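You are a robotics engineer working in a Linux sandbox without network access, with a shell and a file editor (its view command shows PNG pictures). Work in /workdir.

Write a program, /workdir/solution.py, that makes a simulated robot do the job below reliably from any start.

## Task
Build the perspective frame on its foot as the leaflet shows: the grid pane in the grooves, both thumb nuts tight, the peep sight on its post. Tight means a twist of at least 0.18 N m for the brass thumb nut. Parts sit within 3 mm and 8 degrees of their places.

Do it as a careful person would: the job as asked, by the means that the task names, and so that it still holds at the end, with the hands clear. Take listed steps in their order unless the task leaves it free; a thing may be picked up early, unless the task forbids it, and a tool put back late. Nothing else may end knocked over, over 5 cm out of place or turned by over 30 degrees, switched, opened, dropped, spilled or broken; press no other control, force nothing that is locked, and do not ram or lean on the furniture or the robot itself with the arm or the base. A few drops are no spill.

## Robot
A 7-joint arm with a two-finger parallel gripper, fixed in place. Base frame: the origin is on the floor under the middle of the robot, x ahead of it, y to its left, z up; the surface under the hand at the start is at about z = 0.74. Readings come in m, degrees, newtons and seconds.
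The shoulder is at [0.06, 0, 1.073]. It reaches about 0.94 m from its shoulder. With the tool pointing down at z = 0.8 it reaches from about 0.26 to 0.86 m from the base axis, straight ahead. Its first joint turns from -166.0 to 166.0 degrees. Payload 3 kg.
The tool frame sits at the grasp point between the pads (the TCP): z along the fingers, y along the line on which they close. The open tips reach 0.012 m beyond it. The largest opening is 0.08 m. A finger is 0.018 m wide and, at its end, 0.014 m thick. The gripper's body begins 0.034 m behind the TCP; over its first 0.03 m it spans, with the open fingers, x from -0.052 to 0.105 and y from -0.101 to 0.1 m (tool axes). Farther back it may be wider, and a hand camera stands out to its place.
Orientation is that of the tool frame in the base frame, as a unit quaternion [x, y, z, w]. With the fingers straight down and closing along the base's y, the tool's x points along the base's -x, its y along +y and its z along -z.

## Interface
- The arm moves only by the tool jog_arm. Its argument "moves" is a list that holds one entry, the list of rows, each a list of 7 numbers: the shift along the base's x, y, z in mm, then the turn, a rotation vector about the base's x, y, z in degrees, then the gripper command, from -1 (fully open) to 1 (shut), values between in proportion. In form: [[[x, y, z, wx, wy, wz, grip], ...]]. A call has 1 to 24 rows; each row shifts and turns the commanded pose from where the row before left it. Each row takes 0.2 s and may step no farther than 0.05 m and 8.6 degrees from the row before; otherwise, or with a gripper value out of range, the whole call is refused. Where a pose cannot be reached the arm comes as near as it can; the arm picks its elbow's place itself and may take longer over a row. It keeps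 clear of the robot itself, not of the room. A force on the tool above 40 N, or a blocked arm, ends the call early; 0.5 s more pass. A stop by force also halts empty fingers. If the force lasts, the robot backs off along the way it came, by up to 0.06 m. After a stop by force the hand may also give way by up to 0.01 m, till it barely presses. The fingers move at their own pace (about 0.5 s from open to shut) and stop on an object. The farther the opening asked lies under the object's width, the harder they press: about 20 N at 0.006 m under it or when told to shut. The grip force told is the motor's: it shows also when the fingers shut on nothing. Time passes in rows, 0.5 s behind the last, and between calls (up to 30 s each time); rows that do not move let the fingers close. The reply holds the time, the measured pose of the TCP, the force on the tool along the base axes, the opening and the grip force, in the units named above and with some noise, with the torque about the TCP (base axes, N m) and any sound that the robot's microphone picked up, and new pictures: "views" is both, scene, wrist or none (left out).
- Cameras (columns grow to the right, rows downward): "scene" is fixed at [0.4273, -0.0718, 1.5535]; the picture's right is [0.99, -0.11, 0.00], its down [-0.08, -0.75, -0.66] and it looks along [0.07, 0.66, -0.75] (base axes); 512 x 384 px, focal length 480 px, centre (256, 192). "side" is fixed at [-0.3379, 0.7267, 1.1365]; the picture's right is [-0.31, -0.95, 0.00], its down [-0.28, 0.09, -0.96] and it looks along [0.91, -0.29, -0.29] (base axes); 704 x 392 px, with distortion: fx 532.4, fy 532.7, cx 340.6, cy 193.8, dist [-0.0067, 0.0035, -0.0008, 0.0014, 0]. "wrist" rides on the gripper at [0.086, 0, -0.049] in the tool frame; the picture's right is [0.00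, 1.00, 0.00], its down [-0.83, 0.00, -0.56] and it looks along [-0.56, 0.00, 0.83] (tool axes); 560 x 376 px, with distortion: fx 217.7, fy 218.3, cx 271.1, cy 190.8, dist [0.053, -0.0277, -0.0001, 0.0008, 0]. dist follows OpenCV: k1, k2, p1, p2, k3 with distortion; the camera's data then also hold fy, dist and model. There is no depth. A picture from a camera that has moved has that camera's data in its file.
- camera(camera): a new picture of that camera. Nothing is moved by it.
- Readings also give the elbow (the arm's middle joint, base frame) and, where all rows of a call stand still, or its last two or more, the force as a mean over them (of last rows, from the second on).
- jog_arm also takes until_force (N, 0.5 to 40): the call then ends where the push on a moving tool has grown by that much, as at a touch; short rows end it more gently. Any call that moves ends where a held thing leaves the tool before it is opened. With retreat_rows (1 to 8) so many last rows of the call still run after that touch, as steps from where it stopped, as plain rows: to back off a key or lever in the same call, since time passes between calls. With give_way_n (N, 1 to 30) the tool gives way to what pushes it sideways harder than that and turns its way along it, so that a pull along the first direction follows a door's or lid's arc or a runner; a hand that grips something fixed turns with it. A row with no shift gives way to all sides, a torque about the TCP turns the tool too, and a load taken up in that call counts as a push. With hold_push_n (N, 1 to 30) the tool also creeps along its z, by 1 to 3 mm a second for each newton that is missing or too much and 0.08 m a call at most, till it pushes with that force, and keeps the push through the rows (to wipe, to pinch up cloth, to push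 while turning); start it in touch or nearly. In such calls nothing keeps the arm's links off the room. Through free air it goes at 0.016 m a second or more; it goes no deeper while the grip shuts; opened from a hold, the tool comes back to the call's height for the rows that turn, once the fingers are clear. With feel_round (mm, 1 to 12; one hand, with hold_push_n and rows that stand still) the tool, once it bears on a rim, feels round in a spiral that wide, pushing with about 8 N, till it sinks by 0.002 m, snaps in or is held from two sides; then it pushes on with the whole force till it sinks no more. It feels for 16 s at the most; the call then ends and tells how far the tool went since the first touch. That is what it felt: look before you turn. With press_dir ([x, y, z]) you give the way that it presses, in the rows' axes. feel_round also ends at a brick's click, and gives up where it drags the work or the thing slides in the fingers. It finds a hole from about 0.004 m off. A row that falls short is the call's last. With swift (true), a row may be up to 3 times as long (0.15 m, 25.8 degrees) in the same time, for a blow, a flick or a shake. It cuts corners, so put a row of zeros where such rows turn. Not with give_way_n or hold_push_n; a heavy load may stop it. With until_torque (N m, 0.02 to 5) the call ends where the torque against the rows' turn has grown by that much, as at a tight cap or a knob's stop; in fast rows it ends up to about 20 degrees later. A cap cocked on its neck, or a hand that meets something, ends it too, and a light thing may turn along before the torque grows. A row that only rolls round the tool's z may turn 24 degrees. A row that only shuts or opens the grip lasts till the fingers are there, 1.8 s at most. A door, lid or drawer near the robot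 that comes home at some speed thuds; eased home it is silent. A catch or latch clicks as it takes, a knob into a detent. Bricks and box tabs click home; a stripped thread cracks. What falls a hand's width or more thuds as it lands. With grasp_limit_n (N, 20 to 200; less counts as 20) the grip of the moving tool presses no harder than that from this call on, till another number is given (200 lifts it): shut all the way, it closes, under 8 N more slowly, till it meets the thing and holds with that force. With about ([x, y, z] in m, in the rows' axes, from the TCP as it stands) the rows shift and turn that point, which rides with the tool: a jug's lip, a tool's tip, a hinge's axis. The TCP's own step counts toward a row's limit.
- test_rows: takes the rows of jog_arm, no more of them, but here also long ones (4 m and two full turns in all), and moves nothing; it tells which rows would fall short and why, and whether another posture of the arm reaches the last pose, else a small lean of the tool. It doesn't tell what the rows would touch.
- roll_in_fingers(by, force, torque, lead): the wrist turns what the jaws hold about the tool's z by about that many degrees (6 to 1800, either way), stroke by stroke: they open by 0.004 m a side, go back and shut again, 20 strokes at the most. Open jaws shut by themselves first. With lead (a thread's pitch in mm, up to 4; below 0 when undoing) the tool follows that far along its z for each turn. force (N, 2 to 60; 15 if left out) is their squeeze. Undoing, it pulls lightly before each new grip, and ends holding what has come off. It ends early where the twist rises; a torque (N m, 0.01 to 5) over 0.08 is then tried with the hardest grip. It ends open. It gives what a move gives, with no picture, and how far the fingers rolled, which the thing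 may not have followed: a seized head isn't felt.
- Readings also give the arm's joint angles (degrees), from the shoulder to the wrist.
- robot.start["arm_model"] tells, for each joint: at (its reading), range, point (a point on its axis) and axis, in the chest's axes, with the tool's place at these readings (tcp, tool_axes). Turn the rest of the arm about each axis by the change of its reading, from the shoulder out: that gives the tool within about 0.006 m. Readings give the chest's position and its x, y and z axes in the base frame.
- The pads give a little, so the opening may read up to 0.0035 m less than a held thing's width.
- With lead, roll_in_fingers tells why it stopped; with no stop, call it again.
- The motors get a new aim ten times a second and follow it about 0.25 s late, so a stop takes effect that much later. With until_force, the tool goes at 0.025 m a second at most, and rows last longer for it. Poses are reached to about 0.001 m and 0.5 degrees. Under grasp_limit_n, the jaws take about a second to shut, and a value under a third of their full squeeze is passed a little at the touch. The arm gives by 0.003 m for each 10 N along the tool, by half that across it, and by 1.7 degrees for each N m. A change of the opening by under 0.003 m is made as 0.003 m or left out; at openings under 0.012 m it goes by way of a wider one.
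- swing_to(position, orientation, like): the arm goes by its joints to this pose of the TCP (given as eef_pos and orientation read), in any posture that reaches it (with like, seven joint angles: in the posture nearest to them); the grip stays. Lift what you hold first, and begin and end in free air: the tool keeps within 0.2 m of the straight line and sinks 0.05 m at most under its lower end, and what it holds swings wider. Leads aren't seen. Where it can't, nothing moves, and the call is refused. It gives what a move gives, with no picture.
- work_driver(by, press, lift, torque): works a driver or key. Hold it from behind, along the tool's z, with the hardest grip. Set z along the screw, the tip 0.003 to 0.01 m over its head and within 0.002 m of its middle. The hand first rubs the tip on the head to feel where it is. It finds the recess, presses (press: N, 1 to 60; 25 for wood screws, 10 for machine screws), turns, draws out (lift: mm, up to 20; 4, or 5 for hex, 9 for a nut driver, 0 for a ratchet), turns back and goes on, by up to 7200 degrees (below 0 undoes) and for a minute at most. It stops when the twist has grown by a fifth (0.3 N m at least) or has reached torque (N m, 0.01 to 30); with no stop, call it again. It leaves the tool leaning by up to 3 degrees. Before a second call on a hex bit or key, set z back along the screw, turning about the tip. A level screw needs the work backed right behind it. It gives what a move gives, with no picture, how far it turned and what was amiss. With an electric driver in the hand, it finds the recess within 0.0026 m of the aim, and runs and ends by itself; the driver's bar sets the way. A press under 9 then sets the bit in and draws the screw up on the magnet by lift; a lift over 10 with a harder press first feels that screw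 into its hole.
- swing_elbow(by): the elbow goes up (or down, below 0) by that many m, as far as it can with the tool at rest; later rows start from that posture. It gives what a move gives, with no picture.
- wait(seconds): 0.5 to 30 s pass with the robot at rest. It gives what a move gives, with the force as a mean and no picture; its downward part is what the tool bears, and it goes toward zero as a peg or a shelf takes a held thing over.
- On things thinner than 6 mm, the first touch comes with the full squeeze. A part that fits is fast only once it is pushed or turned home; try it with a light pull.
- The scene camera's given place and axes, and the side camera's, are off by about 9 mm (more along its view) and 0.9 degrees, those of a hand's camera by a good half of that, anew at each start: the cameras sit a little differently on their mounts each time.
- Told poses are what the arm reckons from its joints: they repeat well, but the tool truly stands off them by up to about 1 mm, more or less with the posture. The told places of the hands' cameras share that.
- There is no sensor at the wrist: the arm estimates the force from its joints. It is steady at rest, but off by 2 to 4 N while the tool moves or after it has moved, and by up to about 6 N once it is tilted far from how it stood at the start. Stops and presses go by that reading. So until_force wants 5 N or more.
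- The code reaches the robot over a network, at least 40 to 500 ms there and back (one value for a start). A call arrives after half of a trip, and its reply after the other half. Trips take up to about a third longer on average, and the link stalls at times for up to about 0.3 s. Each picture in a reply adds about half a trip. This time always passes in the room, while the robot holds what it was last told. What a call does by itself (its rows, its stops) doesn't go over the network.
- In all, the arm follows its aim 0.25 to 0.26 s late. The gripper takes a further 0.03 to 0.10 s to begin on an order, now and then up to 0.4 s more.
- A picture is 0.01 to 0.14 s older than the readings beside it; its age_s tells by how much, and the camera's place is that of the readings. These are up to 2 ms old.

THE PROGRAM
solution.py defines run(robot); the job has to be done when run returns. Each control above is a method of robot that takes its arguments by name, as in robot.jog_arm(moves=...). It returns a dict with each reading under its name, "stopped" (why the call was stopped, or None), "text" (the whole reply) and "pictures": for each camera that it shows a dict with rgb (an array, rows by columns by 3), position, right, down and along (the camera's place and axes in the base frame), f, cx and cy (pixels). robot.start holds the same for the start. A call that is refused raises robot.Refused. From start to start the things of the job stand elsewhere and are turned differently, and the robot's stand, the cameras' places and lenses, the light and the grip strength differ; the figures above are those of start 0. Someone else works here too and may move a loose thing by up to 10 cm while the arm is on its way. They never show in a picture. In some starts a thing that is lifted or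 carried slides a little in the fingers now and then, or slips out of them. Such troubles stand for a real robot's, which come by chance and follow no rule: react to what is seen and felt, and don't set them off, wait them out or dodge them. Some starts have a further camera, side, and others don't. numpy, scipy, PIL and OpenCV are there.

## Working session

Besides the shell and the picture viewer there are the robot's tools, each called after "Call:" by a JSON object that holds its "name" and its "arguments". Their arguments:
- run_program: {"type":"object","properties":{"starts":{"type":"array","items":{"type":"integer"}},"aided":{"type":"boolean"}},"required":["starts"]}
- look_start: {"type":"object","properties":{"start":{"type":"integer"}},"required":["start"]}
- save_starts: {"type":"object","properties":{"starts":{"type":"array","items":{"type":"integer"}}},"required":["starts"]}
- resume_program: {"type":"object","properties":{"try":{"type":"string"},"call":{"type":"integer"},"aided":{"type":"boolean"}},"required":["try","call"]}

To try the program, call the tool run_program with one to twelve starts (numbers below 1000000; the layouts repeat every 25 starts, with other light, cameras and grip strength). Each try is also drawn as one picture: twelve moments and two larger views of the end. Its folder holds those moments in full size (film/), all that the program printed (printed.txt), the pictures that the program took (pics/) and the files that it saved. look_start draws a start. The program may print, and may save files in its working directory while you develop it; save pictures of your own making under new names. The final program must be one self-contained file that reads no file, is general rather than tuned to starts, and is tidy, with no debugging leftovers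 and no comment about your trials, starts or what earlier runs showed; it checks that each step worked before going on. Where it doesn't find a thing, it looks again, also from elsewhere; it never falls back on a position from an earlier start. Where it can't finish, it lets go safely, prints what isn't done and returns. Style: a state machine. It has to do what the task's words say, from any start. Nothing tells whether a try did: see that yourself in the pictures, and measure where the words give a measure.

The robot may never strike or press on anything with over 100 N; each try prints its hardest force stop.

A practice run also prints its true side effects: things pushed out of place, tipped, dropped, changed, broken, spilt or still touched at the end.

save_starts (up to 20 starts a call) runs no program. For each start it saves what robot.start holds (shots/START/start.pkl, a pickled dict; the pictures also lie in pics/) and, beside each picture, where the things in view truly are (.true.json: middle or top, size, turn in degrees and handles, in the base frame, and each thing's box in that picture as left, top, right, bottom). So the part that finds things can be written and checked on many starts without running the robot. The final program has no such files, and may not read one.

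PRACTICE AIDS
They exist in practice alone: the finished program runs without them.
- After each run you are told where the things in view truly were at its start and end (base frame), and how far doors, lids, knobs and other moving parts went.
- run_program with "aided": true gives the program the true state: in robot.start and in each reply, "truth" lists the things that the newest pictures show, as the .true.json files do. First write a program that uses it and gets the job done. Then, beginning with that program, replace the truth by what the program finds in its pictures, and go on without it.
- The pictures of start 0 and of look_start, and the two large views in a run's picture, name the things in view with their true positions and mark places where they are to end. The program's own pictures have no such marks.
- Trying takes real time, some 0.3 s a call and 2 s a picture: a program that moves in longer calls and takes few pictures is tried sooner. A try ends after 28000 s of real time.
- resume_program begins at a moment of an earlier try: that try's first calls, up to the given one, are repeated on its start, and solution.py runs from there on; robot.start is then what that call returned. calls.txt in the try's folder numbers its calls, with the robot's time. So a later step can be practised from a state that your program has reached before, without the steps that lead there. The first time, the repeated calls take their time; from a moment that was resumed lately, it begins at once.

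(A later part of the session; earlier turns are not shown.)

```bash
cd /workdir; for s in 451 457 459 463 469; do echo "=========== $s"; grep -n -E 'DROPPED|truth grid|pinching|dragging|  opening|SETBACK|along|standing' runs/037_start$s/debug.txt | cut -c1-170 | head -48; done
```

```text
=========== 451
48:      truth grid pane [239.6  89.9  70.4] yaw 0 tilt 0
59:  opening 26.6
86:   .39 t104 [-28.3  60.2  51.4] F [-0.4  0.6  1.3] T [-0.07  0.1   0.04] op 26.6 24 q [ 52  62   3  62  -3  55 -81] stopped in row 6: the force on the tool changed by 
106:  opening 18.0
125:   .57 t135 [ 79.8  59.4 262.1] F [ 0.1 -0.   0.8] T [0.08 0.02 0.13] op 17.6 24 q [ 54  49  -3  58 -28  80 104] stopped in row 10: the force on the tool changed by a
151:  opening 22.7
170:   .79 t176 [-87.8  59.9 279.2] F [-1.5 -0.8  0.7] T [ 0.01 -0.09 -0.01] op 22.7 24 q [  57   43    2   64   -4   66 -166] stopped in row 5: the force on the tool cha
174:   .81 t183 [-88.   60.2 270.6] F [-0.3  1.3  1.1] T [-0.26  0.11  0.05] op 22.7 24 q [  56   44    3   64   -4   65 -165] stopped in row 6: the force on the tool cha
201:  opening 4.0
210:DROPPED at (-0.5,22.4,298.5) z[ 0.01 -0.06  1.  ] x5
212:SETBACK the grid pane slipped out of the fingers 
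219:      truth grid pane [  4.9 -43.1  38.3] yaw 5 tilt 90
256:  pinching (-56.8,-93.8,44.3) z[ 0.3   0.57 -0.77] x-7 rise 78 hold [-66.     0.   102.35] 19.999999999999993 0.039
264:  opening 22.3
267:      truth grid pane [  2.7 -19.8  82.3] yaw 5 tilt 35
268:   .141 t292 [-61.  -53.6 125.5] F [-1.4  0.3  1.4] T [ 0.09 -0.06 -0.04] op 3.6 24 q [ 55  31   4 112 -81  27  -4] stopped in row 5: the force on the tool changed by
273:      truth grid pane [ -2.9 -18.3  38.3] yaw -7 tilt 90
276:SETBACK the fingers missed the grid pane 
320:  dragging (-2.7,-18.5,52.6) z[ 0.  0. -1.] x-105 (-16.9,-32.7,52.6) z[ 0.  0. -1.] x-105
325:   .180 t362 [ -3.  -18.   52.2] F [-1.3  1.1  1.1] T [-0.13 -0.09  0.06] op 20.2 0 q [51 46  1 92 -1 42 23] stopped in row 7: the force on the tool changed by as muc
332:      truth grid pane [-17.8 -31.8  38.3] yaw -7 tilt 90
343:  pinching (42.5,-84.4,46.9) z[ 0.39  0.35 -0.85] x-15 rise 85 hold [ 66.    -0.   102.35] 19.999999999999993 0.048
353:  opening 21.6
359:      truth grid pane [-20.6 -26.1  38.3] yaw -2 tilt 90
368:SETBACK the fingers missed the grid pane 
413:  dragging (-20.7,-26.0,52.7) z[ 0.  0. -1.] x-105 (-34.9,-11.9,52.7) z[ 0.  0. -1.] x-105
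418:   .238 t485 [-20.5 -26.1  52.3] F [-1.9  0.1  2.9] T [-0.13 -0.11 -0.  ] op 20.5 0 q [53 46  1 94 -1 41 24] stopped in row 7: the force on the tool changed by as muc
425:      truth grid pane [-24.1 -21.2  38.3] yaw -2 tilt 90
437:  dragging (-23.3,-21.1,52.6) z[ 0.  0. -1.] x-105 (-43.3,-21.1,52.6) z[ 0.  0. -1.] x-105
442:   .254 t513 [-23.1 -20.8  52.4] F [-0.6  0.5  1.8] T [-0.09  0.05 -0.08] op 20.5 0 q [53 46  1 92  0 42 24] stopped in row 7: the force on the tool changed by as muc
449:      truth grid pane [-41.8 -20.5  38.3] yaw -2 tilt 90
460:  pinching (-114.6,-40.3,46.7) z[ 0.38  0.49 -0.78] x102 rise 134 hold [75.39  0.   76.  ] 59.99999999999999 0.048
469:  opening 0.0
472:      truth grid pane [-28.4 -19.8  38.3] yaw 0 tilt 90
477:SETBACK the fingers missed the grid pane 
522:  dragging (-28.3,-19.7,52.5) z[ 0.  0. -1.] x-105 (-48.3,-19.7,52.5) z[ 0.  0. -1.] x-105
527:   .311 t634 [-28.1 -20.2  52.4] F [1.  0.1 2.4] T [-0.09  0.21  0.03] op 20.2 0 q [54 47  1 92 -1 42 24] stopped in row 6: the force on the tool changed by as much a
534:      truth grid pane [-48.2 -18.4  38.3] yaw 0 tilt 90
545:  pinching (-121.5,-57.0,46.6) z[ 0.38  0.5  -0.78] x-77 rise 134 hold [-75.39   0.    94.  ] 59.99999999999999 0.048
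553:  opening 23.8
556:      truth grid pane [-23.4 -16.2  38.3] yaw 1 tilt 90
561:SETBACK the fingers missed the grid pane 
606:  dragging (-23.7,-16.2,52.5) z[ 0.  0. -1.] x-105 (-43.7,-16.2,52.5) z[ 0.  0. -1.] x-105
611:   .367 t760 [-23.6 -16.4  52.6] F [-1.1  1.6  2.2] T [-0.12  0.06  0.  ] op 19.8 0 q [53 47  0 91  0 42 24] stopped in row 7: the force on the tool changed by as muc
618:      truth grid pane [-43.9 -14.1  38.3] yaw 1 tilt 90
629:  pinching (-115.6,-36.9,46.8) z[ 0.36  0.51 -0.78] x-75 rise 134 hold [-75.39   0.    76.  ] 59.99999999999999 0.048
637:  opening 22.7
640:      truth grid pane [-15.7 -11.3  38.3] yaw 2 tilt 90
=========== 457
48:      truth grid pane [239.8  89.1  70.2] yaw 0 tilt 0
81:  opening 26.6
122:  opening 26.6
148:   .80 t215 [28.7 59.8 52.3] F [-0.8 -0.2  1.1] T [-0.11 -0.25 -0.03] op 26.6 22 q [53 62 -1 62  2 56 97] stopped in row 6: the force on the tool changed by as much a
168:  opening 22.7
205:  opening 17.6
215:SETBACK the stile slipped out of the fingers 
270:  opening 22.7
288:   .159 t392 [ 88.   48.5 272.5] F [-1.4 -1.4 -1.5] T [ 0.18 -0.16  0.04] op 22.7 22 q [ 49  27  -1 105  -8  10  11] stopped in row 6: the force on the tool changed b
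292:   .161 t399 [ 87.7  48.2 272.2] F [-1.5 -1.5  0.6] T [ 0.03 -0.08 -0.06] op 22.7 22 q [ 49  27  -1 105  -9  10  11] stopped in row 5: the force on the tool changed b
296:   .163 t406 [ 87.7  48.3 272.1] F [ 0.2  0.1 -1.1] T [ 0.02 -0.04  0.12] op 22.7 22 q [ 48  27   0 105  -8  10  11] stopped in row 5: the force on the tool changed b
300:   .165 t425 [ 88.4  48.8 269.6] F [-1.1 -1.3  0.4] T [ 0.01 -0.17 -0.06] op 22.7 22 q [ 48  27   0 105  -9  10  11] stopped in row 4: the force on the tool changed b
302:SETBACK the right stile does not go in 
322:   .173 t438 [ 87.6  49.  269.6] F [-0.4 -0.4  1. ] T [-0.13 -0.17  0.2 ] op 22.7 22 q [ 48  27  -1 105 -10  10  12] stopped in row 6: the force on the tool changed b
326:   .175 t445 [ 87.7  48.  269.5] F [-1.8  0.1  1. ] T [-0.18 -0.28  0.02] op 22.7 22 q [ 48  27   0 105 -10  10  12] stopped in row 5: the force on the tool changed b
330:   .177 t452 [ 87.4  47.8 269.6] F [-1.5 -0.9  1.3] T [-0.16 -0.25 -0.04] op 22.7 22 q [ 48  27   0 105 -10  11  12] stopped in row 5: the force on the tool changed b
334:   .179 t471 [ 87.   48.9 266.6] F [-0.1  0.1  0.3] T [-0.17 -0.03 -0.  ] op 22.7 22 q [ 47  27   1 105 -10  10  12] stopped in row 4: the force on the tool changed b
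336:SETBACK the right stile does not go in 
372:  opening 17.6
389:   .208 t529 [ 87.   58.9 279.2] F [ 1.3 -0.6 -0.6] T [-0.12 -0.09 -0.01] op 17.6 22 q [49 45 -1 59  0 76 93] stopped in row 6: the force on the tool changed by as mu
393:   .210 t535 [ 86.8  59.7 279.1] F [ 0.8  1.  -0.7] T [-0.23 -0.01 -0.1 ] op 17.6 21 q [49 45 -1 58  0 76 93] stopped in row 4: the force on the tool changed by as mu
397:   .212 t542 [ 86.9  59.2 279.1] F [-0.8  0.3 -0.8] T [-0.11 -0.28 -0.  ] op 17.6 22 q [49 45 -1 58  0 76 93] stopped in row 5: the force on the tool changed by as mu
401:   .214 t561 [ 87.6  59.8 277. ] F [-0.   1.7  0.2] T [-0.28 -0.06 -0.14] op 17.6 22 q [49 45 -1 58  1 76 93] stopped in row 3: the force on the tool changed by as mu
403:SETBACK the right stile does not go in 
424:   .222 t574 [ 86.9  59.1 277.1] F [0.9 1.2 0.7] T [-0.28 -0.01  0.03] op 17.6 22 q [49 45 -1 59  0 76 93] stopped in row 7: the force on the tool changed by as much 
428:   .224 t582 [ 87.1  59.1 277.1] F [-0.4 -0.8  0.2] T [-0.03 -0.28 -0.08] op 17.6 22 q [49 45 -1 59  0 76 93] stopped in row 5: the force on the tool changed by as mu
432:   .226 t588 [ 86.7  58.9 277.1] F [1.4 1.  0.5] T [-0.2  -0.08 -0.11] op 17.6 22 q [49 45 -1 59  0 76 93] stopped in row 5: the force on the tool changed by as much 
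436:   .228 t607 [ 87.7  59.4 274.9] F [-0.1  0.6  1.5] T [-0.25 -0.01 -0.13] op 17.6 22 q [49 45  0 60  1 75 93] stopped in row 3: the force on the tool changed by as mu
438:SETBACK the right stile does not go in 
476:  opening 17.6
493:   .257 t677 [ 87.2  59.7 270.6] F [-0.5 -0.6 -0.4] T [-0.09 -0.25  0.12] op 17.6 22 q [48 46  0 59  0 75 93] stopped in row 10: the force on the tool changed by as m
520:  opening 22.7
539:   .280 t724 [-88.3  58.8 270.6] F [-1.3 -0.6  0.8] T [-0.09 -0.19  0.05] op 22.7 22 q [  60   47    3   58   -6   68 -161] stopped in row 10: the force on the tool c
565:  opening 4.0
574:DROPPED at (3.1,-1.3,148.2) z[ 0.01 -0.12  0.99] x6
576:SETBACK the grid pane slipped out of the fingers 
583:      truth grid pane [ 11.5 -50.3  38.2] yaw -171 tilt 90
619:  pinching (-46.5,-105.0,44.6) z[ 0.25  0.59 -0.77] x-3 rise 78 hold [-66.     0.   102.35] 19.999999999999993 0.039
627:  opening 22.3
630:      truth grid pane [  8.7 -26.2  82.2] yaw -171 tilt 35
631:   .338 t859 [-53.4 -64.7 125.6] F [-1.8 -0.1 -1.3] T [ 0.12 -0.33 -0.03] op 3.6 22 q [ 58  31   4 112 -81  27  -4] stopped in row 4: the force on the tool changed by
636:      truth grid pane [ -0.5 -21.3  38.2] yaw 174 tilt 90
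639:SETBACK the fingers missed the grid pane 
683:  dragging (-0.3,-21.5,52.9) z[ 0.  0. -1.] x-105 (-14.5,-35.6,52.9) z[ 0.  0. -1.] x-105
688:   .377 t936 [ -0.4 -21.   52.9] F [-1.6  0.6 -1. ] T [-0.2  -0.21 -0.03] op 19.8 0 q [55 47  1 91 -1 42 26] stopped in row 7: the force on the tool changed by as muc
697:      truth grid pane [-12.5 -33.3  38.2] yaw 174 tilt 90
707:  pinching (47.9,-84.8,46.9) z[ 0.38  0.36 -0.85] x-15 rise 85 hold [ 66.    -0.   102.35] 19.999999999999993 0.048
715:  opening 21.6
=========== 459
48:      truth grid pane [240.4  89.1  70.2] yaw 0 tilt 0
59:  opening 26.4
86:   .39 t112 [-28.3  60.2  51.5] F [0.1 1.3 0.9] T [-0.23 -0.02  0.07] op 26.4 32 q [ 56  65   2  56  -2  58 -77] stopped in row 6: the force on the tool changed by as 
106:  opening 22.4
143:  opening 17.6
161:   .79 t186 [ 87.4  59.2 270.3] F [-0.2 -0.2 -1.8] T [-0.03 -0.    0.13] op 17.6 32 q [48 45  0 60  0 75 93] stopped in row 10: the force on the tool changed by as mu
167:   .83 t200 [ 87.8  59.6 150.2] F [-0.8 -0.4 -0. ] T [-0.01 -0.04  0.12] op 17.6 32 q [48 51  0 67  0 61 93] stopped in row 3: the force on the tool changed by as muc
188:  opening 22.8
230:  opening 3.6
239:DROPPED at (34.4,43.1,285.2) z[ 0.01 -0.08  1.  ] x6
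241:SETBACK the grid pane slipped out of the fingers 
248:      truth grid pane [ -57.3 -115.3   32.2] yaw -133 tilt 78
284:  pinching (-49.4,-39.6,63.4) z[ 0.42 -0.1  -0.9 ] x-133 rise 63 hold [-66.   0. 100.] 0.0 0.038
294:  opening 16.8
297:      truth grid pane [ -38.2 -144.3   68.2] yaw -133 tilt 27
298:   .161 t366 [-18.7 -90.5 133.4] F [-0.1 -0.6  1.1] T [-0.04  0.16 -0.03] op 3.6 33 q [ 66  36  -2  95 -22  66  78] stopped in row 5: the force on the tool changed by
303:      truth grid pane [ -41.7 -142.1   26.2] yaw -138 tilt 79
306:SETBACK the fingers missed the grid pane 
347:  pinching (-108.4,-136.9,35.6) z[ 0.33 -0.12 -0.93] x-138 rise 66 hold [ 44.   0. 100.] 8.537736462515939e-07 0.032
355:  opening 14.4
358:      truth grid pane [ -21.2 -176.8   62.2] yaw -139 tilt 22
359:   .202 t459 [ -74.9 -194.1  112.8] F [-0.5 -1.1 -0.2] T [-0.01  0.11  0.11] op 3.2 33 q [ 70  27   0 114 -17  56  87] stopped in row 4: the force on the tool changed
364:      truth grid pane [ -37.5 -188.8   11.2] yaw -138 tilt 86
367:SETBACK the fingers missed the grid pane 
409:SETBACK there is no way to grasp the grid pane 
450:SETBACK there is no way to grasp the grid pane 
491:SETBACK there is no way to grasp the grid pane 
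532:SETBACK there is no way to grasp the grid pane 
573:SETBACK there is no way to grasp the grid pane 
=========== 463
48:      truth grid pane [239.8  89.9  70.7] yaw 0 tilt 0
59:  opening 26.4
86:   .39 t107 [-28.4  59.9  51.6] F [-1.  -1.1  1.5] T [ 0.08 -0.08  0.22] op 26.4 26 q [ 49  61   1  64  -1  54 -85] stopped in row 6: the force on the tool changed by 
106:  opening 17.7
125:   .57 t142 [ 81.4  59.1 265. ] F [1.3 0.4 1. ] T [-0.01  0.22  0.06] op 17.7 26 q [ 48  46  -3  61 -22  75  98] stopped in row 10: the force on the tool changed by a
151:  opening 17.8
193:  opening 3.9
202:DROPPED at (41.7,42.4,308.6) z[ 0.   -0.06  1.  ] x-0
204:SETBACK the grid pane slipped out of the fingers 
211:      truth grid pane [ 34.1 -17.   38.6] yaw 1 tilt 90
249:  dragging (33.8,-17.4,53.0) z[ 0.  0. -1.] x-135 (53.8,-17.4,53.0) z[ 0.  0. -1.] x-135
255:   .134 t284 [ 34.1 -17.2  53. ] F [ 0.1 -1.3  0.7] T [0.18 0.17 0.18] op 19.8 0 q [44 46  0 93  0 41 45] stopped in row 7: the force on the tool changed by as much a
262:      truth grid pane [ 52.5 -17.   38.6] yaw 1 tilt 90
273:  pinching (125.4,-36.4,47.3) z[-0.38  0.5  -0.78] x-103 rise 134 hold [-75.39   0.    76.  ] 59.99999999999999 0.048
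283:  opening 23.5
286:      truth grid pane [ 36.3 -16.3  38.6] yaw 0 tilt 90
291:SETBACK the fingers missed the grid pane 
335:  dragging (36.1,-16.6,53.1) z[ 0.  0. -1.] x-135 (56.1,-16.6,53.1) z[ 0.  0. -1.] x-135
339:   .191 t394 [ 36.3 -16.1  52.6] F [ 0.1 -1.6  1.4] T [0.11 0.11 0.04] op 19.6 0 q [45 46  0 93  0 41 44] stopped in row 7: the force on the tool changed by as much a
357:  pinching (125.6,-37.4,47.0) z[-0.37  0.51 -0.78] x-104 rise 134 hold [-75.39   0.    76.  ] 59.99999999999999 0.048
365:  opening 23.8
368:      truth grid pane [ 29.2 -13.5  38.6] yaw -3 tilt 90
373:SETBACK the fingers missed the grid pane 
417:  dragging (29.5,-13.5,52.7) z[ 0.  0. -1.] x-135 (49.5,-13.5,52.7) z[ 0.  0. -1.] x-135
422:   .248 t507 [ 29.  -13.4  52.7] F [-0.4 -1.6  1. ] T [ 0.07 -0.06  0.04] op 19.8 0 q [46 46  0 92  0 41 45] stopped in row 6: the force on the tool changed by as muc
430:      truth grid pane [ 49.  -13.5  38.6] yaw -3 tilt 90
441:  pinching (120.6,-38.4,47.8) z[-0.34  0.52 -0.79] x-107 rise 134 hold [-75.39   0.    76.  ] 59.99999999999999 0.048
449:  opening 22.7
452:      truth grid pane [ -1.2 -10.  110.6] yaw -2 tilt 90
453:   .269 t548 [ 36.8 -34.1 189.9] F [-2.2 -2.1  1.8] T [ 0.09 -0.08 -0.15] op 3.5 27 q [ 42  24   4 115  68  20 -51] stopped in row 5: the force on the tool changed by
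460:  standing (-0.0,-128.0,12.0) z[0. 0. 1.] x-0 (-75.4,-128.0,88.0) z[ 0.87  0.   -0.5 ] x-0
465:   .279 t574 [ -75.9 -127.4   89.5] F [-0.5  1.1  0.9] T [-0.11  0.04  0.23] op 3.8 26 q [ 70  44   0  97 -52  81 -35] stopped in row 7: the force on the tool changed
470:      truth grid pane [  13.7 -128.1   66.6] yaw -180 tilt 0
471:  along -1.00
479:      truth grid pane [ 15.7  59.3 232.6] yaw -180 tilt 1
492:   .294 t608 [  4.3  60.3 252.5] F [-0.1 -1.7 -0.5] T [ 0.13 -0.04 -0.09] op 3.8 26 q [ 45  46   4  62  -3  72 -87] stopped in row 10: the force on the tool changed b
494:SETBACK the grid pane does not go into its grooves 
500:  standing (-0.0,-128.0,12.0) z[0. 0. 1.] x-0 (8.9,-128.0,110.9) z[ 0. -0. -1.] x-0
504:   .300 t619 [   9.1 -127.9  128.1] F [ 0.  -1.1 -0.6] T [0.19 0.21 0.1 ] op 3.8 26 q [ 44  22   4 122  -2  36 -86] stopped in row 1: the force on the tool changed by
509:      truth grid pane [  36.4 -128.    66.6] yaw -180 tilt 0
510:  along -7.80
518:      truth grid pane [ 43.9  59.3 232.6] yaw -180 tilt 1
531:   .315 t653 [ 11.4  60.6 254.6] F [-0.6 -1.4 -0.5] T [0.05 0.06 0.04] op 3.8 26 q [ 46  46   2  61  -2  73 -88] stopped in row 10: the force on the tool changed by a
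533:SETBACK the grid pane does not go into its grooves 
539:  standing (-0.0,-128.0,12.0) z[0. 0. 1.] x-0 (16.2,-128.0,111.2) z[-0.  0. -1.] x-0
544:   .322 t664 [  16.6 -127.4  121. ] F [ 0.2 -0.5  0.9] T [0.12 0.08 0.24] op 3.8 26 q [ 44  23   2 122  -1  35 -88] stopped in row 3: the force on the tool changed by
549:      truth grid pane [  61.1 -127.3   66.6] yaw -180 tilt 0
550:  along -5.40
=========== 469
48:      truth grid pane [240.6  89.5  70.6] yaw 0 tilt 0
59:  opening 26.3
107:  opening 26.3
126:   .62 t149 [ 28.3  59.5 192.8] F [ 0.4 -0.6  1. ] T [ 0.15 -0.01  0.09] op 26.3 41 q [46 48 -2 67  1 65 90] stopped in row 5: the force on the tool changed by as muc
128:   .63 t150 [ 28.3  59.5 192.8] F [ 0.6 -0.8  1.1] T [ 0.13 -0.01  0.1 ] op 26.3 41 q [46 48 -2 67  1 65 90] stopped in row 3: the force on the tool changed by as muc
135:   .66 t158 [ 28.5  59.4 192.8] F [-0.2  1.1  0.8] T [-0.06  0.01  0.05] op 26.3 41 q [46 48 -2 66  1 65 90] stopped in row 4: the force on the tool changed by as muc
141:   .69 t166 [ 27.6  59.  193. ] F [ 0.9 -0.8  1.3] T [ 0.06  0.03 -0.04] op 26.3 41 q [46 48 -2 67  1 65 90] stopped in row 4: the force on the tool changed by as muc
147:   .72 t185 [ 26.4  59.  192.7] F [-0.4  0.6  1.5] T [-0.09  0.13 -0.01] op 26.3 40 q [47 48 -2 67  1 65 90] stopped in row 3: the force on the tool changed by as muc
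151:SETBACK the sill does not go in 
169:   .80 t195 [ 28.2  60.  192.7] F [0.6 0.4 1.4] T [0.04 0.03 0.08] op 26.3 41 q [46 48 -2 66  1 66 90] stopped in row 4: the force on the tool changed by as much as w
171:   .81 t196 [ 28.2  60.  192.7] F [ 0.9 -0.1  0.9] T [0.01 0.04 0.09] op 26.3 41 q [46 48 -2 66  1 66 90] stopped in row 3: the force on the tool changed by as much a
177:   .84 t204 [ 27.9  59.6 192.7] F [ 0.1 -1.4  1.1] T [ 0.18 -0.09 -0.05] op 26.3 41 q [47 48 -2 67  1 65 90] stopped in row 4: the force on the tool changed by as muc
183:   .87 t211 [ 28.3  59.1 192.5] F [ 0.9 -0.6  1. ] T [0.12 0.02 0.07] op 26.3 41 q [47 48 -2 67  1 65 90] stopped in row 4: the force on the tool changed by as much a
189:   .90 t231 [ 27.6  59.8 192.4] F [1.4 0.3 0.6] T [0.14 0.06 0.11] op 26.3 41 q [47 48 -2 67  1 64 90] stopped in row 4: the force on the tool changed by as much as w
194:SETBACK the sill does not go in 
231:  opening 0.0
234:SETBACK the fingers missed the sill 
286:  opening 26.3
312:   .160 t388 [-28.8  60.2  51.6] F [0.5 0.1 1.6] T [-0.01 -0.09  0.09] op 26.3 41 q [ 48  61   3  64  -3  55 -84] stopped in row 6: the force on the tool changed by a
332:  opening 17.4
351:   .178 t423 [ 81.   60.  264.4] F [ 0.3 -0.   2. ] T [0.07 0.04 0.14] op 17.4 41 q [ 48  46  -3  61 -22  74  98] stopped in row 10: the force on the tool changed by 
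357:   .182 t436 [ 81.5  59.8 143.9] F [ 0.4 -0.4  2.4] T [0.04 0.11 0.11] op 17.4 41 q [ 48  53  -3  67 -22  63 102] stopped in row 3: the force on the tool changed by a
377:  opening 17.7
396:   .200 t464 [-86.6  60.3 269.3] F [-0.7  0.   1.8] T [ 0.06 -0.19  0.19] op 17.7 41 q [ 50  47   4  57   5  75 -84] stopped in row 10: the force on the tool changed 
423:  opening 3.9
432:DROPPED at (8.9,27.0,289.9) z[ 0.01 -0.05  1.  ] x6
434:SETBACK the grid pane slipped out of the fingers 
441:      truth grid pane [ 16.2 -33.8  38.5] yaw 6 tilt 90
478:  pinching (-45.5,-87.3,44.6) z[-0.06  0.5  -0.87] x6 rise 81 hold [-66.   0. 100.] 8.537736462515939e-07 0.042
488:  opening 19.5
493:      truth grid pane [12.7 -4.8 85.5] yaw 6 tilt 31
494:   .262 t584 [-50.8 -38.2 131.2] F [-0.3  1.1  1.7] T [-0.17 -0.17 -0.11] op 3.4 41 q [  62   31   -6  119   28   -1 -111] stopped in row 6: the force on the tool cha
499:      truth grid pane [12.1  8.6 80.5] yaw 1 tilt 46
502:  standing (-0.0,-128.0,12.0) z[ 0. -0.  1.] x0 (-66.0,-128.0,112.0) z[-0. -0. -1.] x-0
505:SETBACK the grid pane slipped out of the fingers 
512:      truth grid pane [ -35.5 -112.2   31.5] yaw 16 tilt 111
548:  pinching (12.1,-49.5,63.0) z[ 0.18 -0.29 -0.94] x-165 rise 50 hold [-66.  -0. 100.] 8.537736462515939e-07 0.031
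558:  opening 11.2
561:      truth grid pane [ -28.5 -146.2   63.5] yaw 16 tilt 159
562:   .307 t677 [  23.4 -111.8  120.7] F [-0.7  0.1 -0.9] T [-0.01 -0.12  0.13] op 3.1 41 q [ 49  33   0 102 -10  64  85] stopped in row 6: the force on the tool changed
567:      truth grid pane [ -30.7 -156.8   13.5] yaw -1 tilt 102
570:SETBACK the fingers missed the grid pane 
612:SETBACK there is no way to grasp the grid pane 
653:SETBACK there is no way to grasp the grid pane 
694:SETBACK there is no way to grasp the grid pane 
735:SETBACK there is no way to grasp the grid pane 
776:SETBACK there is no way to grasp the grid pane 
```

```bash
cd /workdir; for s in 453 456 460 465 466 468 474; do echo "=========== $s"; awk '/DROPPED/{f=1} f' runs/037_start$s/debug.txt | grep -E 'DROPPED|truth grid|pinching|dragging|  opening|SETBACK|along|standing|== (pinch|choose the rail|regrip)' | cut -c1-150 | head -24; done; sed -n 256,278p runs/037_start451/debug.txt | cut -c1-260
```

```text
=========== 453
DROPPED at (-15.2,5.9,158.0) z[-0.   -0.12  0.99] x-1
SETBACK the grid pane slipped out of the fingers 
      truth grid pane [-16.7 -45.   38.4] yaw -1 tilt 90
== pinch the grid pane call 126 real 641
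  pinching (-16.6,-89.7,42.3) z[ 0.    0.57 -0.82] x179 rise 78 hold [  0.  -0. 100.] 0.0 0.036
  opening 20.2
      truth grid pane [-15.3 -21.   82.5] yaw -1 tilt 35
   .136 t294 [-16.3 -49.4 123.5] F [ 0.7  0.6 -0.2] T [ 0.28 -0.13  0.13] op 3.2 44 q [ 42  32   8 124  29 -12  63] stopped in row 5: the force on the
      truth grid pane [-16.  -13.2  79.5] yaw -1 tilt 38
== regrip the grid pane call 141 real 691
  standing (0.0,-128.0,12.0) z[-0. -0.  1.] x-0 (0.0,-128.0,112.0) z[ 0.  0. -1.] x-0
   .145 t314 [  -0.6 -128.   119.9] F [-0.9  1.6 -0.5] T [-0.08 -0.    0.07] op 3.4 43 q [ 41  23   2 122  -2  35 -90] stopped in row 4: the force on 
      truth grid pane [  -1.7 -127.7   66.4] yaw -180 tilt 0
  along -1.00
      truth grid pane [ -0.6  58.9 229.5] yaw -180 tilt 0
      truth grid pane [ -1.3  62.5 102.5] yaw -180 tilt 0
  opening 16.9
   .183 t404 [-28.6  61.1 173.9] F [0.8 0.1 1.1] T [0.04 0.18 0.17] op 16.9 42 q [46 50  0 66  0 64 91] stopped in row 5: the force on the tool change
  opening 27.0
   .200 t432 [ 90.   60.9 193.2] F [0.4 0.4 1. ] T [0.18 0.07 0.12] op 27.0 43 q [36 51  2 62 -2 68 -7] stopped in row 5: the force on the tool change
  opening 26.6
   .226 t695 [-90.   60.8 197.5] F [ 1.  -0.3  0.6] T [0.09 0.23 0.11] op 26.6 43 q [50 49  0 63  0 68 57] stopped in row 5: the force on the tool cha
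  opening 9.4
  opening 4.3
=========== 456
DROPPED at (27.2,42.5,309.8) z[-0.   -0.04  1.  ] x-6
SETBACK the grid pane slipped out of the fingers 
      truth grid pane [ 33.8 -20.5  38.9] yaw -1 tilt 90
== pinch the grid pane call 129 real 671
  dragging (34.2,-20.3,52.8) z[-0.  0. -1.] x-135 (54.2,-20.3,52.8) z[-0.  0. -1.] x-135
   .135 t302 [ 34.2 -20.4  52.9] F [-2.8  0.2  2. ] T [-0.11 -0.33 -0.1 ] op 20.5 0 q [40 45  0 94  0 41 40] stopped in row 7: the force on the tool c
      truth grid pane [ 52.2 -19.1  38.9] yaw -1 tilt 90
== pinch the grid pane call 146 real 712
  pinching (124.5,-42.1,47.6) z[-0.36  0.51 -0.79] x-105 rise 134 hold [-75.39   0.    76.  ] 59.99999999999999 0.048
  opening 22.2
      truth grid pane [  2.7 -19.1 111.9] yaw -1 tilt 90
   .155 t345 [ 40.5 -40.4 189.4] F [-1.1  1.   3.9] T [-0.08 -0.62 -0.16] op 3.3 41 q [ 35  23   5 115  65  25 -55] stopped in row 4: the force on the
== regrip the grid pane call 160 real 759
  standing (0.0,-190.0,0.0) z[-0. -0.  1.] x0 (-75.4,-190.0,76.0) z[ 0.87  0.   -0.5 ] x-0
   .164 t370 [ -75.3 -190.    77.1] F [-3.   0.9  1.4] T [-0.26  0.11 -0.15] op 3.7 41 q [ 67  36   1 115 -57  75 -28] stopped in row 7: the force on 
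      truth grid pane [  14.9 -189.5   54.9] yaw -180 tilt 0
  along 15.30
      truth grid pane [ -0.8  59.3 229.9] yaw -180 tilt 0
      truth grid pane [  0.6  60.8 102.9] yaw -180 tilt 0
  opening 16.9
  opening 26.2
   .220 t489 [ 90.3  59.6 192.1] F [-2.8  1.8  1.7] T [-0.09 -0.35 -0.04] op 26.2 41 q [ 35  50   3  63  -2  67 -59] stopped in row 5: the force on th
  opening 26.4
   .245 t708 [-90.   59.8 192.6] F [-3.4 -0.9  1.9] T [-0.23 -0.33  0.05] op 26.2 40 q [ 51  49  -1  65   0  66 -46] stopped in row 5: the force on th
=========== 460
DROPPED at (-46.4,37.0,296.6) z[-0.01 -0.08  1.  ] x-6
SETBACK the grid pane slipped out of the fingers 
      truth grid pane [-24.6 -22.7  38.1] yaw -4 tilt 90
== pinch the grid pane call 135 real 740
  dragging (-24.4,-22.3,53.1) z[-0.  0. -1.] x-105 (-38.5,-36.5,53.1) z[-0.  0. -1.] x-105
   .140 t324 [-24.  -21.7  52.2] F [-1.5 -0.6 -1.3] T [ 0.06 -0.05  0.11] op 20.0 0 q [37 46  1 93 -1 41  8] stopped in row 7: the force on the tool c
      truth grid pane [-37.3 -34.   38. ] yaw -4 tilt 90
== pinch the grid pane call 152 real 775
  pinching (4.0,-82.0,46.3) z[ 0.02  0.35 -0.94] x-4 rise 87 hold [ 44.   0. 100.] 0.0 0.049
  opening 29.2
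      truth grid pane [-34.5   2.7  88.1] yaw -4 tilt 22
   .163 t373 [  8.3 -19.6 143.7] F [ 0.9 -0.9 -0.8] T [0.01 0.16 0.25] op 3.2 26 q [  77   45  -47  104   60   34 -135] stopped in row 4: the force on
== regrip the grid pane call 168 real 815
  standing (0.0,-128.0,12.0) z[ 0. -0.  1.] x0 (44.0,-128.0,112.0) z[-0. -0. -1.] x-0
   .173 t389 [  43.7 -127.8  114. ] F [-0.4 -1.3 -1.2] T [0.28 0.18 0.13] op 3.6 26 q [  80   42  -53  114   46   48 -134] stopped in row 7: the force
      truth grid pane [   1.  -128.8   66. ] yaw 0 tilt 0
  along 1.60
      truth grid pane [  0.9  59.3 229.1] yaw 0 tilt 0
      truth grid pane [  0.1  61.4 102.1] yaw 0 tilt 0
  opening 17.2
   .210 t485 [-28.5  62.5 173.3] F [-0.4  0.8 -0.7] T [ 0.01 -0.08  0.14] op 17.2 26 q [39 52 -1 62  1 66 83] stopped in row 5: the force on the tool 
  opening 27.2
   .228 t517 [ 90.1  61.3 191.7] F [-0.6 -1.1 -1.6] T [ 0.14 -0.07  0.2 ] op 27.2 26 q [  28   58    3   48   -3   73 -169] stopped in row 5: the forc
  opening 26.4
=========== 465
DROPPED at (200.0,83.7,236.3) z[-0.   -0.07  1.  ] x1
SETBACK the grid pane slipped out of the fingers 
      truth grid pane [212.9  57.9  31.1] yaw -3 tilt 92
== pinch the grid pane call 180 real 915
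  pinching (253.3,7.8,38.1) z[ 0.03  0.45 -0.89] x176 rise 85 hold [-44.  -0. 100.] 0.0 0.034
  opening 17.0
      truth grid pane [216.4  91.2  80.1] yaw -4 tilt 28
      truth grid pane [215.  102.5  60.1] yaw -4 tilt 29
== regrip the grid pane call 193 real 958
  standing (-0.0,-35.0,36.9) z[-0. -0.  1.] x-0 (-44.0,-35.0,136.9) z[-0.  0. -1.] x-0
SETBACK the grid pane slipped out of the fingers 
      truth grid pane [ -7.  -36.1  90. ] yaw -179 tilt 0
  opening 3.7
      truth grid pane [  1.4  60.1 228. ] yaw -180 tilt 0
      truth grid pane [  1.4  58.6 102. ] yaw -180 tilt 0
  opening 17.4
   .262 t675 [ 96.9  59.5 180.2] F [-1.6  0.1  0.7] T [ 0.14 -0.21 -0.13] op 17.0 26 q [ 36  49   1  68   0  60 -99] stopped in row 5: the force on th
  opening 27.4
   .280 t706 [ 90.6  59.7 193. ] F [-0.8  0.7  0.1] T [ 0.02 -0.22 -0.19] op 27.4 25 q [37 51 -1 62  1 68 69] stopped in row 5: the force on the tool 
  opening 27.4
SETBACK the thumb nut slipped out of the fingers 
  opening 26.3
SETBACK the thumb nut slipped out of the fingers 
  opening 27.4
=========== 466
DROPPED at (200.2,80.0,235.6) z[0. 0. 1.] x180
SETBACK the grid pane slipped out of the fingers 
      truth grid pane [228.6  42.   59.5] yaw -2 tilt 59
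== pinch the grid pane call 143 real 734
  pinching (228.6,2.9,86.2) z[-0.33  0.53 -0.78] x10 rise 31 hold [ -0.    -0.   102.35] 19.999999999999993 0.03
  opening 9.9
      truth grid pane [230.   58.9  77.5] yaw -1 tilt 34
== regrip the grid pane call 154 real 757
  standing (0.0,-35.0,37.1) z[0. 0. 1.] x-0 (0.0,-35.0,139.4) z[-0.34 -0.   -0.94] x-0
   .159 t326 [ -0.  -34.8 140.3] F [-0.6  0.3 -1.2] T [ 0.04 -0.16  0.11] op 3.7 30 q [  46   35    3   99   25   48 -104] stopped in row 8: the force
      truth grid pane [ -1.1 -34.1  90.5] yaw 0 tilt 0
  along 0.20
      truth grid pane [ -1.3  60.6 227.5] yaw 0 tilt 0
      truth grid pane [ -2.   59.9 102.5] yaw 0 tilt 0
  opening 17.0
  opening 27.3
SETBACK the thumb nut slipped out of the fingers 
  opening 27.3
   .253 t500 [ 90.   59.8 192.5] F [-0.1  0.3 -0.4] T [ 0.16 -0.09  0.22] op 27.0 29 q [ 43  48   2  66  -2  66 -38] stopped in row 5: the force on th
SETBACK the right thumb nut does not get tight 
  opening 26.4
   .312 t1084 [ 90.9  60.3 180.7] F [ 1.4  2.1 -0.9] T [-0.06  0.03 -0.06] op 26.4 29 q [44 49  0 66  0 65 90] stopped in row 2: the force on the tool
      truth grid pane [  0.1  60.6 102.5] yaw 0 tilt 0
  opening 26.4
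=========== 468
DROPPED at (200.6,79.8,236.0) z[ 0. -0.  1.] x0
SETBACK the grid pane slipped out of the fingers 
      truth grid pane [219.4  35.3  50.5] yaw -3 tilt 47
== pinch the grid pane call 151 real 816
  pinching (238.9,0.4,85.0) z[-0.32  0.5  -0.8 ] x8 rise 16 hold [ 22.     0.   102.35] 19.999999999999975 0.025
  opening 5.8
      truth grid pane [220.1  45.9  59.5] yaw -2 tilt 31
== regrip the grid pane call 162 real 839
  standing (-0.0,-128.0,12.0) z[ 0. -0.  1.] x-0 (22.0,-128.0,114.4) z[-0.34  0.   -0.94] x-0
   .167 t346 [  22.1 -127.9  116. ] F [ 1.8 -0.4  0.1] T [-0.05  0.36 -0.16] op 3.6 36 q [  51   25    2  120   33   37 -109] stopped in row 7: the fo
      truth grid pane [  -1.4 -127.2   67.4] yaw 0 tilt 0
  along -1.70
      truth grid pane [  1.6  59.5 229.5] yaw 0 tilt 0
      truth grid pane [  1.6  60.9 102.5] yaw 0 tilt 0
  opening 17.1
  opening 27.1
   .222 t463 [ 90.5  60.6 192.5] F [ 0.6  1.5 -0.8] T [ 0.04  0.02 -0.07] op 27.1 36 q [47 49  2 65 -1 66 -9] stopped in row 5: the force on the tool 
SETBACK the right thumb nut does not get tight 
  opening 27.3
   .291 t998 [ 90.8  59.9 181. ] F [ 0.6 -0.6  0.1] T [-0.1   0.18 -0.02] op 27.3 36 q [49 49 -1 66  1 65 93] stopped in row 1: the force on the tool 
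  opening 26.8
   .312 t1088 [-89.1  60.5 192.4] F [1.8 1.4 0.9] T [-0.06  0.13  0.15] op 26.1 36 q [  59   60    4   46   -3   75 -150] stopped in row 5: the force 
  opening 9.5
  opening 19.3
=========== 474
DROPPED at (48.4,29.6,281.1) z[ 0.01 -0.07  1.  ] x7
SETBACK the grid pane slipped out of the fingers 
      truth grid pane [ 52.3 -26.2  37.9] yaw 7 tilt 90
== pinch the grid pane call 125 real 607
  pinching (126.3,-38.5,47.3) z[-0.43  0.45 -0.78] x-97 rise 134 hold [-75.39   0.    76.  ] 59.99999999999999 0.048
  opening 22.6
      truth grid pane [  2.8 -33.3 110.9] yaw 8 tilt 90
   .136 t342 [ 43.  -49.8 190.3] F [4.  1.1 0.7] T [0.12 0.22 0.43] op 3.4 32 q [ 37  22   6 117  64  27 -58] stopped in row 4: the force on the tool 
== regrip the grid pane call 141 real 655
  standing (-0.0,-128.0,12.0) z[0. 0. 1.] x-0 (-75.4,-128.0,88.0) z[ 0.87 -0.   -0.5 ] x-0
   .145 t368 [ -75.2 -127.6   89.2] F [-1.5 -0.2 -0.6] T [-0.42  0.06  0.17] op 3.6 32 q [ 69  44   2  98 -53  82 -34] stopped in row 8: the force on 
      truth grid pane [  14.8 -128.7   65.9] yaw -180 tilt 0
  along 14.50
      truth grid pane [  2.1  59.3 228. ] yaw -180 tilt 0
      truth grid pane [  1.4  60.1 102. ] yaw -180 tilt 0
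  opening 17.3
  opening 27.2
   .200 t500 [ 90.4  59.8 193. ] F [ 0.1 -0.1  0.7] T [-0.15 -0.11  0.3 ] op 27.2 32 q [40 49  1 65 -1 66 86] stopped in row 5: the force on the tool 
  opening 26.8
   .225 t741 [-89.4  60.  193.3] F [0.4 1.5 1.3] T [-0.11 -0.21  0.37] op 26.6 32 q [ 53  51   2  60  -2  69 -15] stopped in row 6: the force on the t
  opening 9.5
   .258 t995 [ -0.8 -68.   75.7] F [-0.4  0.1 -0.9] T [-0.21 -0.36  0.28] op 9.7 32 q [ 49  36   0 107   0  38 -86] stopped in row 7: the force on the
  opening 4.6
   .277 t1038 [ -0.3 -68.2 112.9] F [2.2 0.6 1.3] T [-0.31 -0.04  0.4 ] op 4.6 32 q [ 49  32  -1 108   1  40  92] stopped in row 10: the force on the 
  pinching (-56.8,-93.8,44.3) z[ 0.3   0.57 -0.77] x-7 rise 78 hold [-66.     0.   102.35] 19.999999999999993 0.039
   .133 t276 [  2.9 -34.6 137.4] F [-0.6  1.2  0.1] T [-0.06  0.06 -0.03] op 38.9 0 q [  50   37    3   93   -3   55 -186]  
   .134 t281 [ -55.4 -119.1   80.8] F [-0.1 -0.5  0.5] T [ 0.18 -0.08  0.09] op 38.9 0 q [ 58  29   1 121 -95  26  14]  
   .135 t282 [ -55.2 -119.1   80.8] F [-0.2 -0.5  0.6] T [ 0.18 -0.08  0.08] op 38.9 0 q [ 58  29   1 121 -95  26  14]  
  refit 0.77 [-0.33 -0.46 -0.41 | -0.41 -0.01 -0.40]
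   .136 t283 [ -55.9 -108.3   64.1] F [-0.2 -0.2 -0.3] T [ 0.1  -0.07  0.03] op 38.9 0 q [ 58  33   1 118 -95  26  13]  
   .137 t284 [-57.  -94.2  43.6] F [ 0.9 -0.1  0.1] T [0.04 0.06 0.06] op 38.9 0 q [ 58  37   1 114 -96  26  14]  
   .138 t286 [-57.3 -94.4  46.6] F [ 1.3 -3.4  6. ] T [0.61 0.24 0.06] op 22.3 24 q [ 58  37   1 114 -97  26  16]  
  opening 22.3
   .139 t290 [-60.3 -56.4 126.5] F [-0.6 -0.4 -0.9] T [-0.04 -0.12 -0.16] op 3.6 24 q [ 55  30   4 112 -80  27  -4]  
   .140 t291 [-60.3 -56.3 126.8] F [-0.6 -0.4 -1. ] T [-0.05 -0.08 -0.16] op 3.6 24 q [ 55  30   4 112 -80  27  -4]  
      truth grid pane [  2.7 -19.8  82.3] yaw 5 tilt 35
   .141 t292 [-61.  -53.6 125.5] F [-1.4  0.3  1.4] T [ 0.09 -0.06 -0.04] op 3.6 24 q [ 55  31   4 112 -81  27  -4] stopped in row 5: the force on the tool changed by as much as was asked; the commanded pos ["stopped in row 5: the force on the tool changed by 
   .142 t294 [-60.1 -53.9 124.2] F [-1.7  0.4  0.2] T [-0.08 -0.09 -0.08] op 12.6 1 q [ 55  31   4 112 -81  27  -4]  
   .143 t294 [-60.4 -51.1 119.1] F [-0.8 -1.2  0.1] T [ 0.14 -0.07  0.08] op 12.6 0 q [ 55  32   4 111 -81  27  -4]  
   .144 t295 [-61.4 -50.7 119.4] F [-0.5 -0.9  0.4] T [ 0.14 -0.06  0.08] op 0.0 19 q [ 55  32   4 111 -81  27  -4]  
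   .145 t296 [-61.4 -50.7 119.4] F [-0.5 -0.9  0.3] T [ 0.16 -0.06  0.09] op 0.0 18 q [ 55  32   4 111 -81  27  -4]  
      truth grid pane [ -2.9 -18.3  38.3] yaw -7 tilt 90
   .146 t297 [-61.4 -50.7 119.4] F [-0.6 -0.8  0.4] T [ 0.15 -0.06  0.07] op 38.9 0 q [ 55  32   4 111 -81  27  -4]  
   .147 t298 [-58.4 -76.7 156.7] F [ 1.1 -0.8 -0.8] T [0.16 0.14 0.02] op 38.9 0 q [ 54  24   5 118 -79  27  -5]  
SETBACK the fingers missed the grid pane 
== recover the grid pane call 147 real 683
   .148 t300 [-58.1 -76.8 186.1] F [-0.4 -0.8  0.3] T [ 0.06 -0.02  0.  ] op 38.9 0 q [ 53  21   6 119 -74  28 -10]  
```

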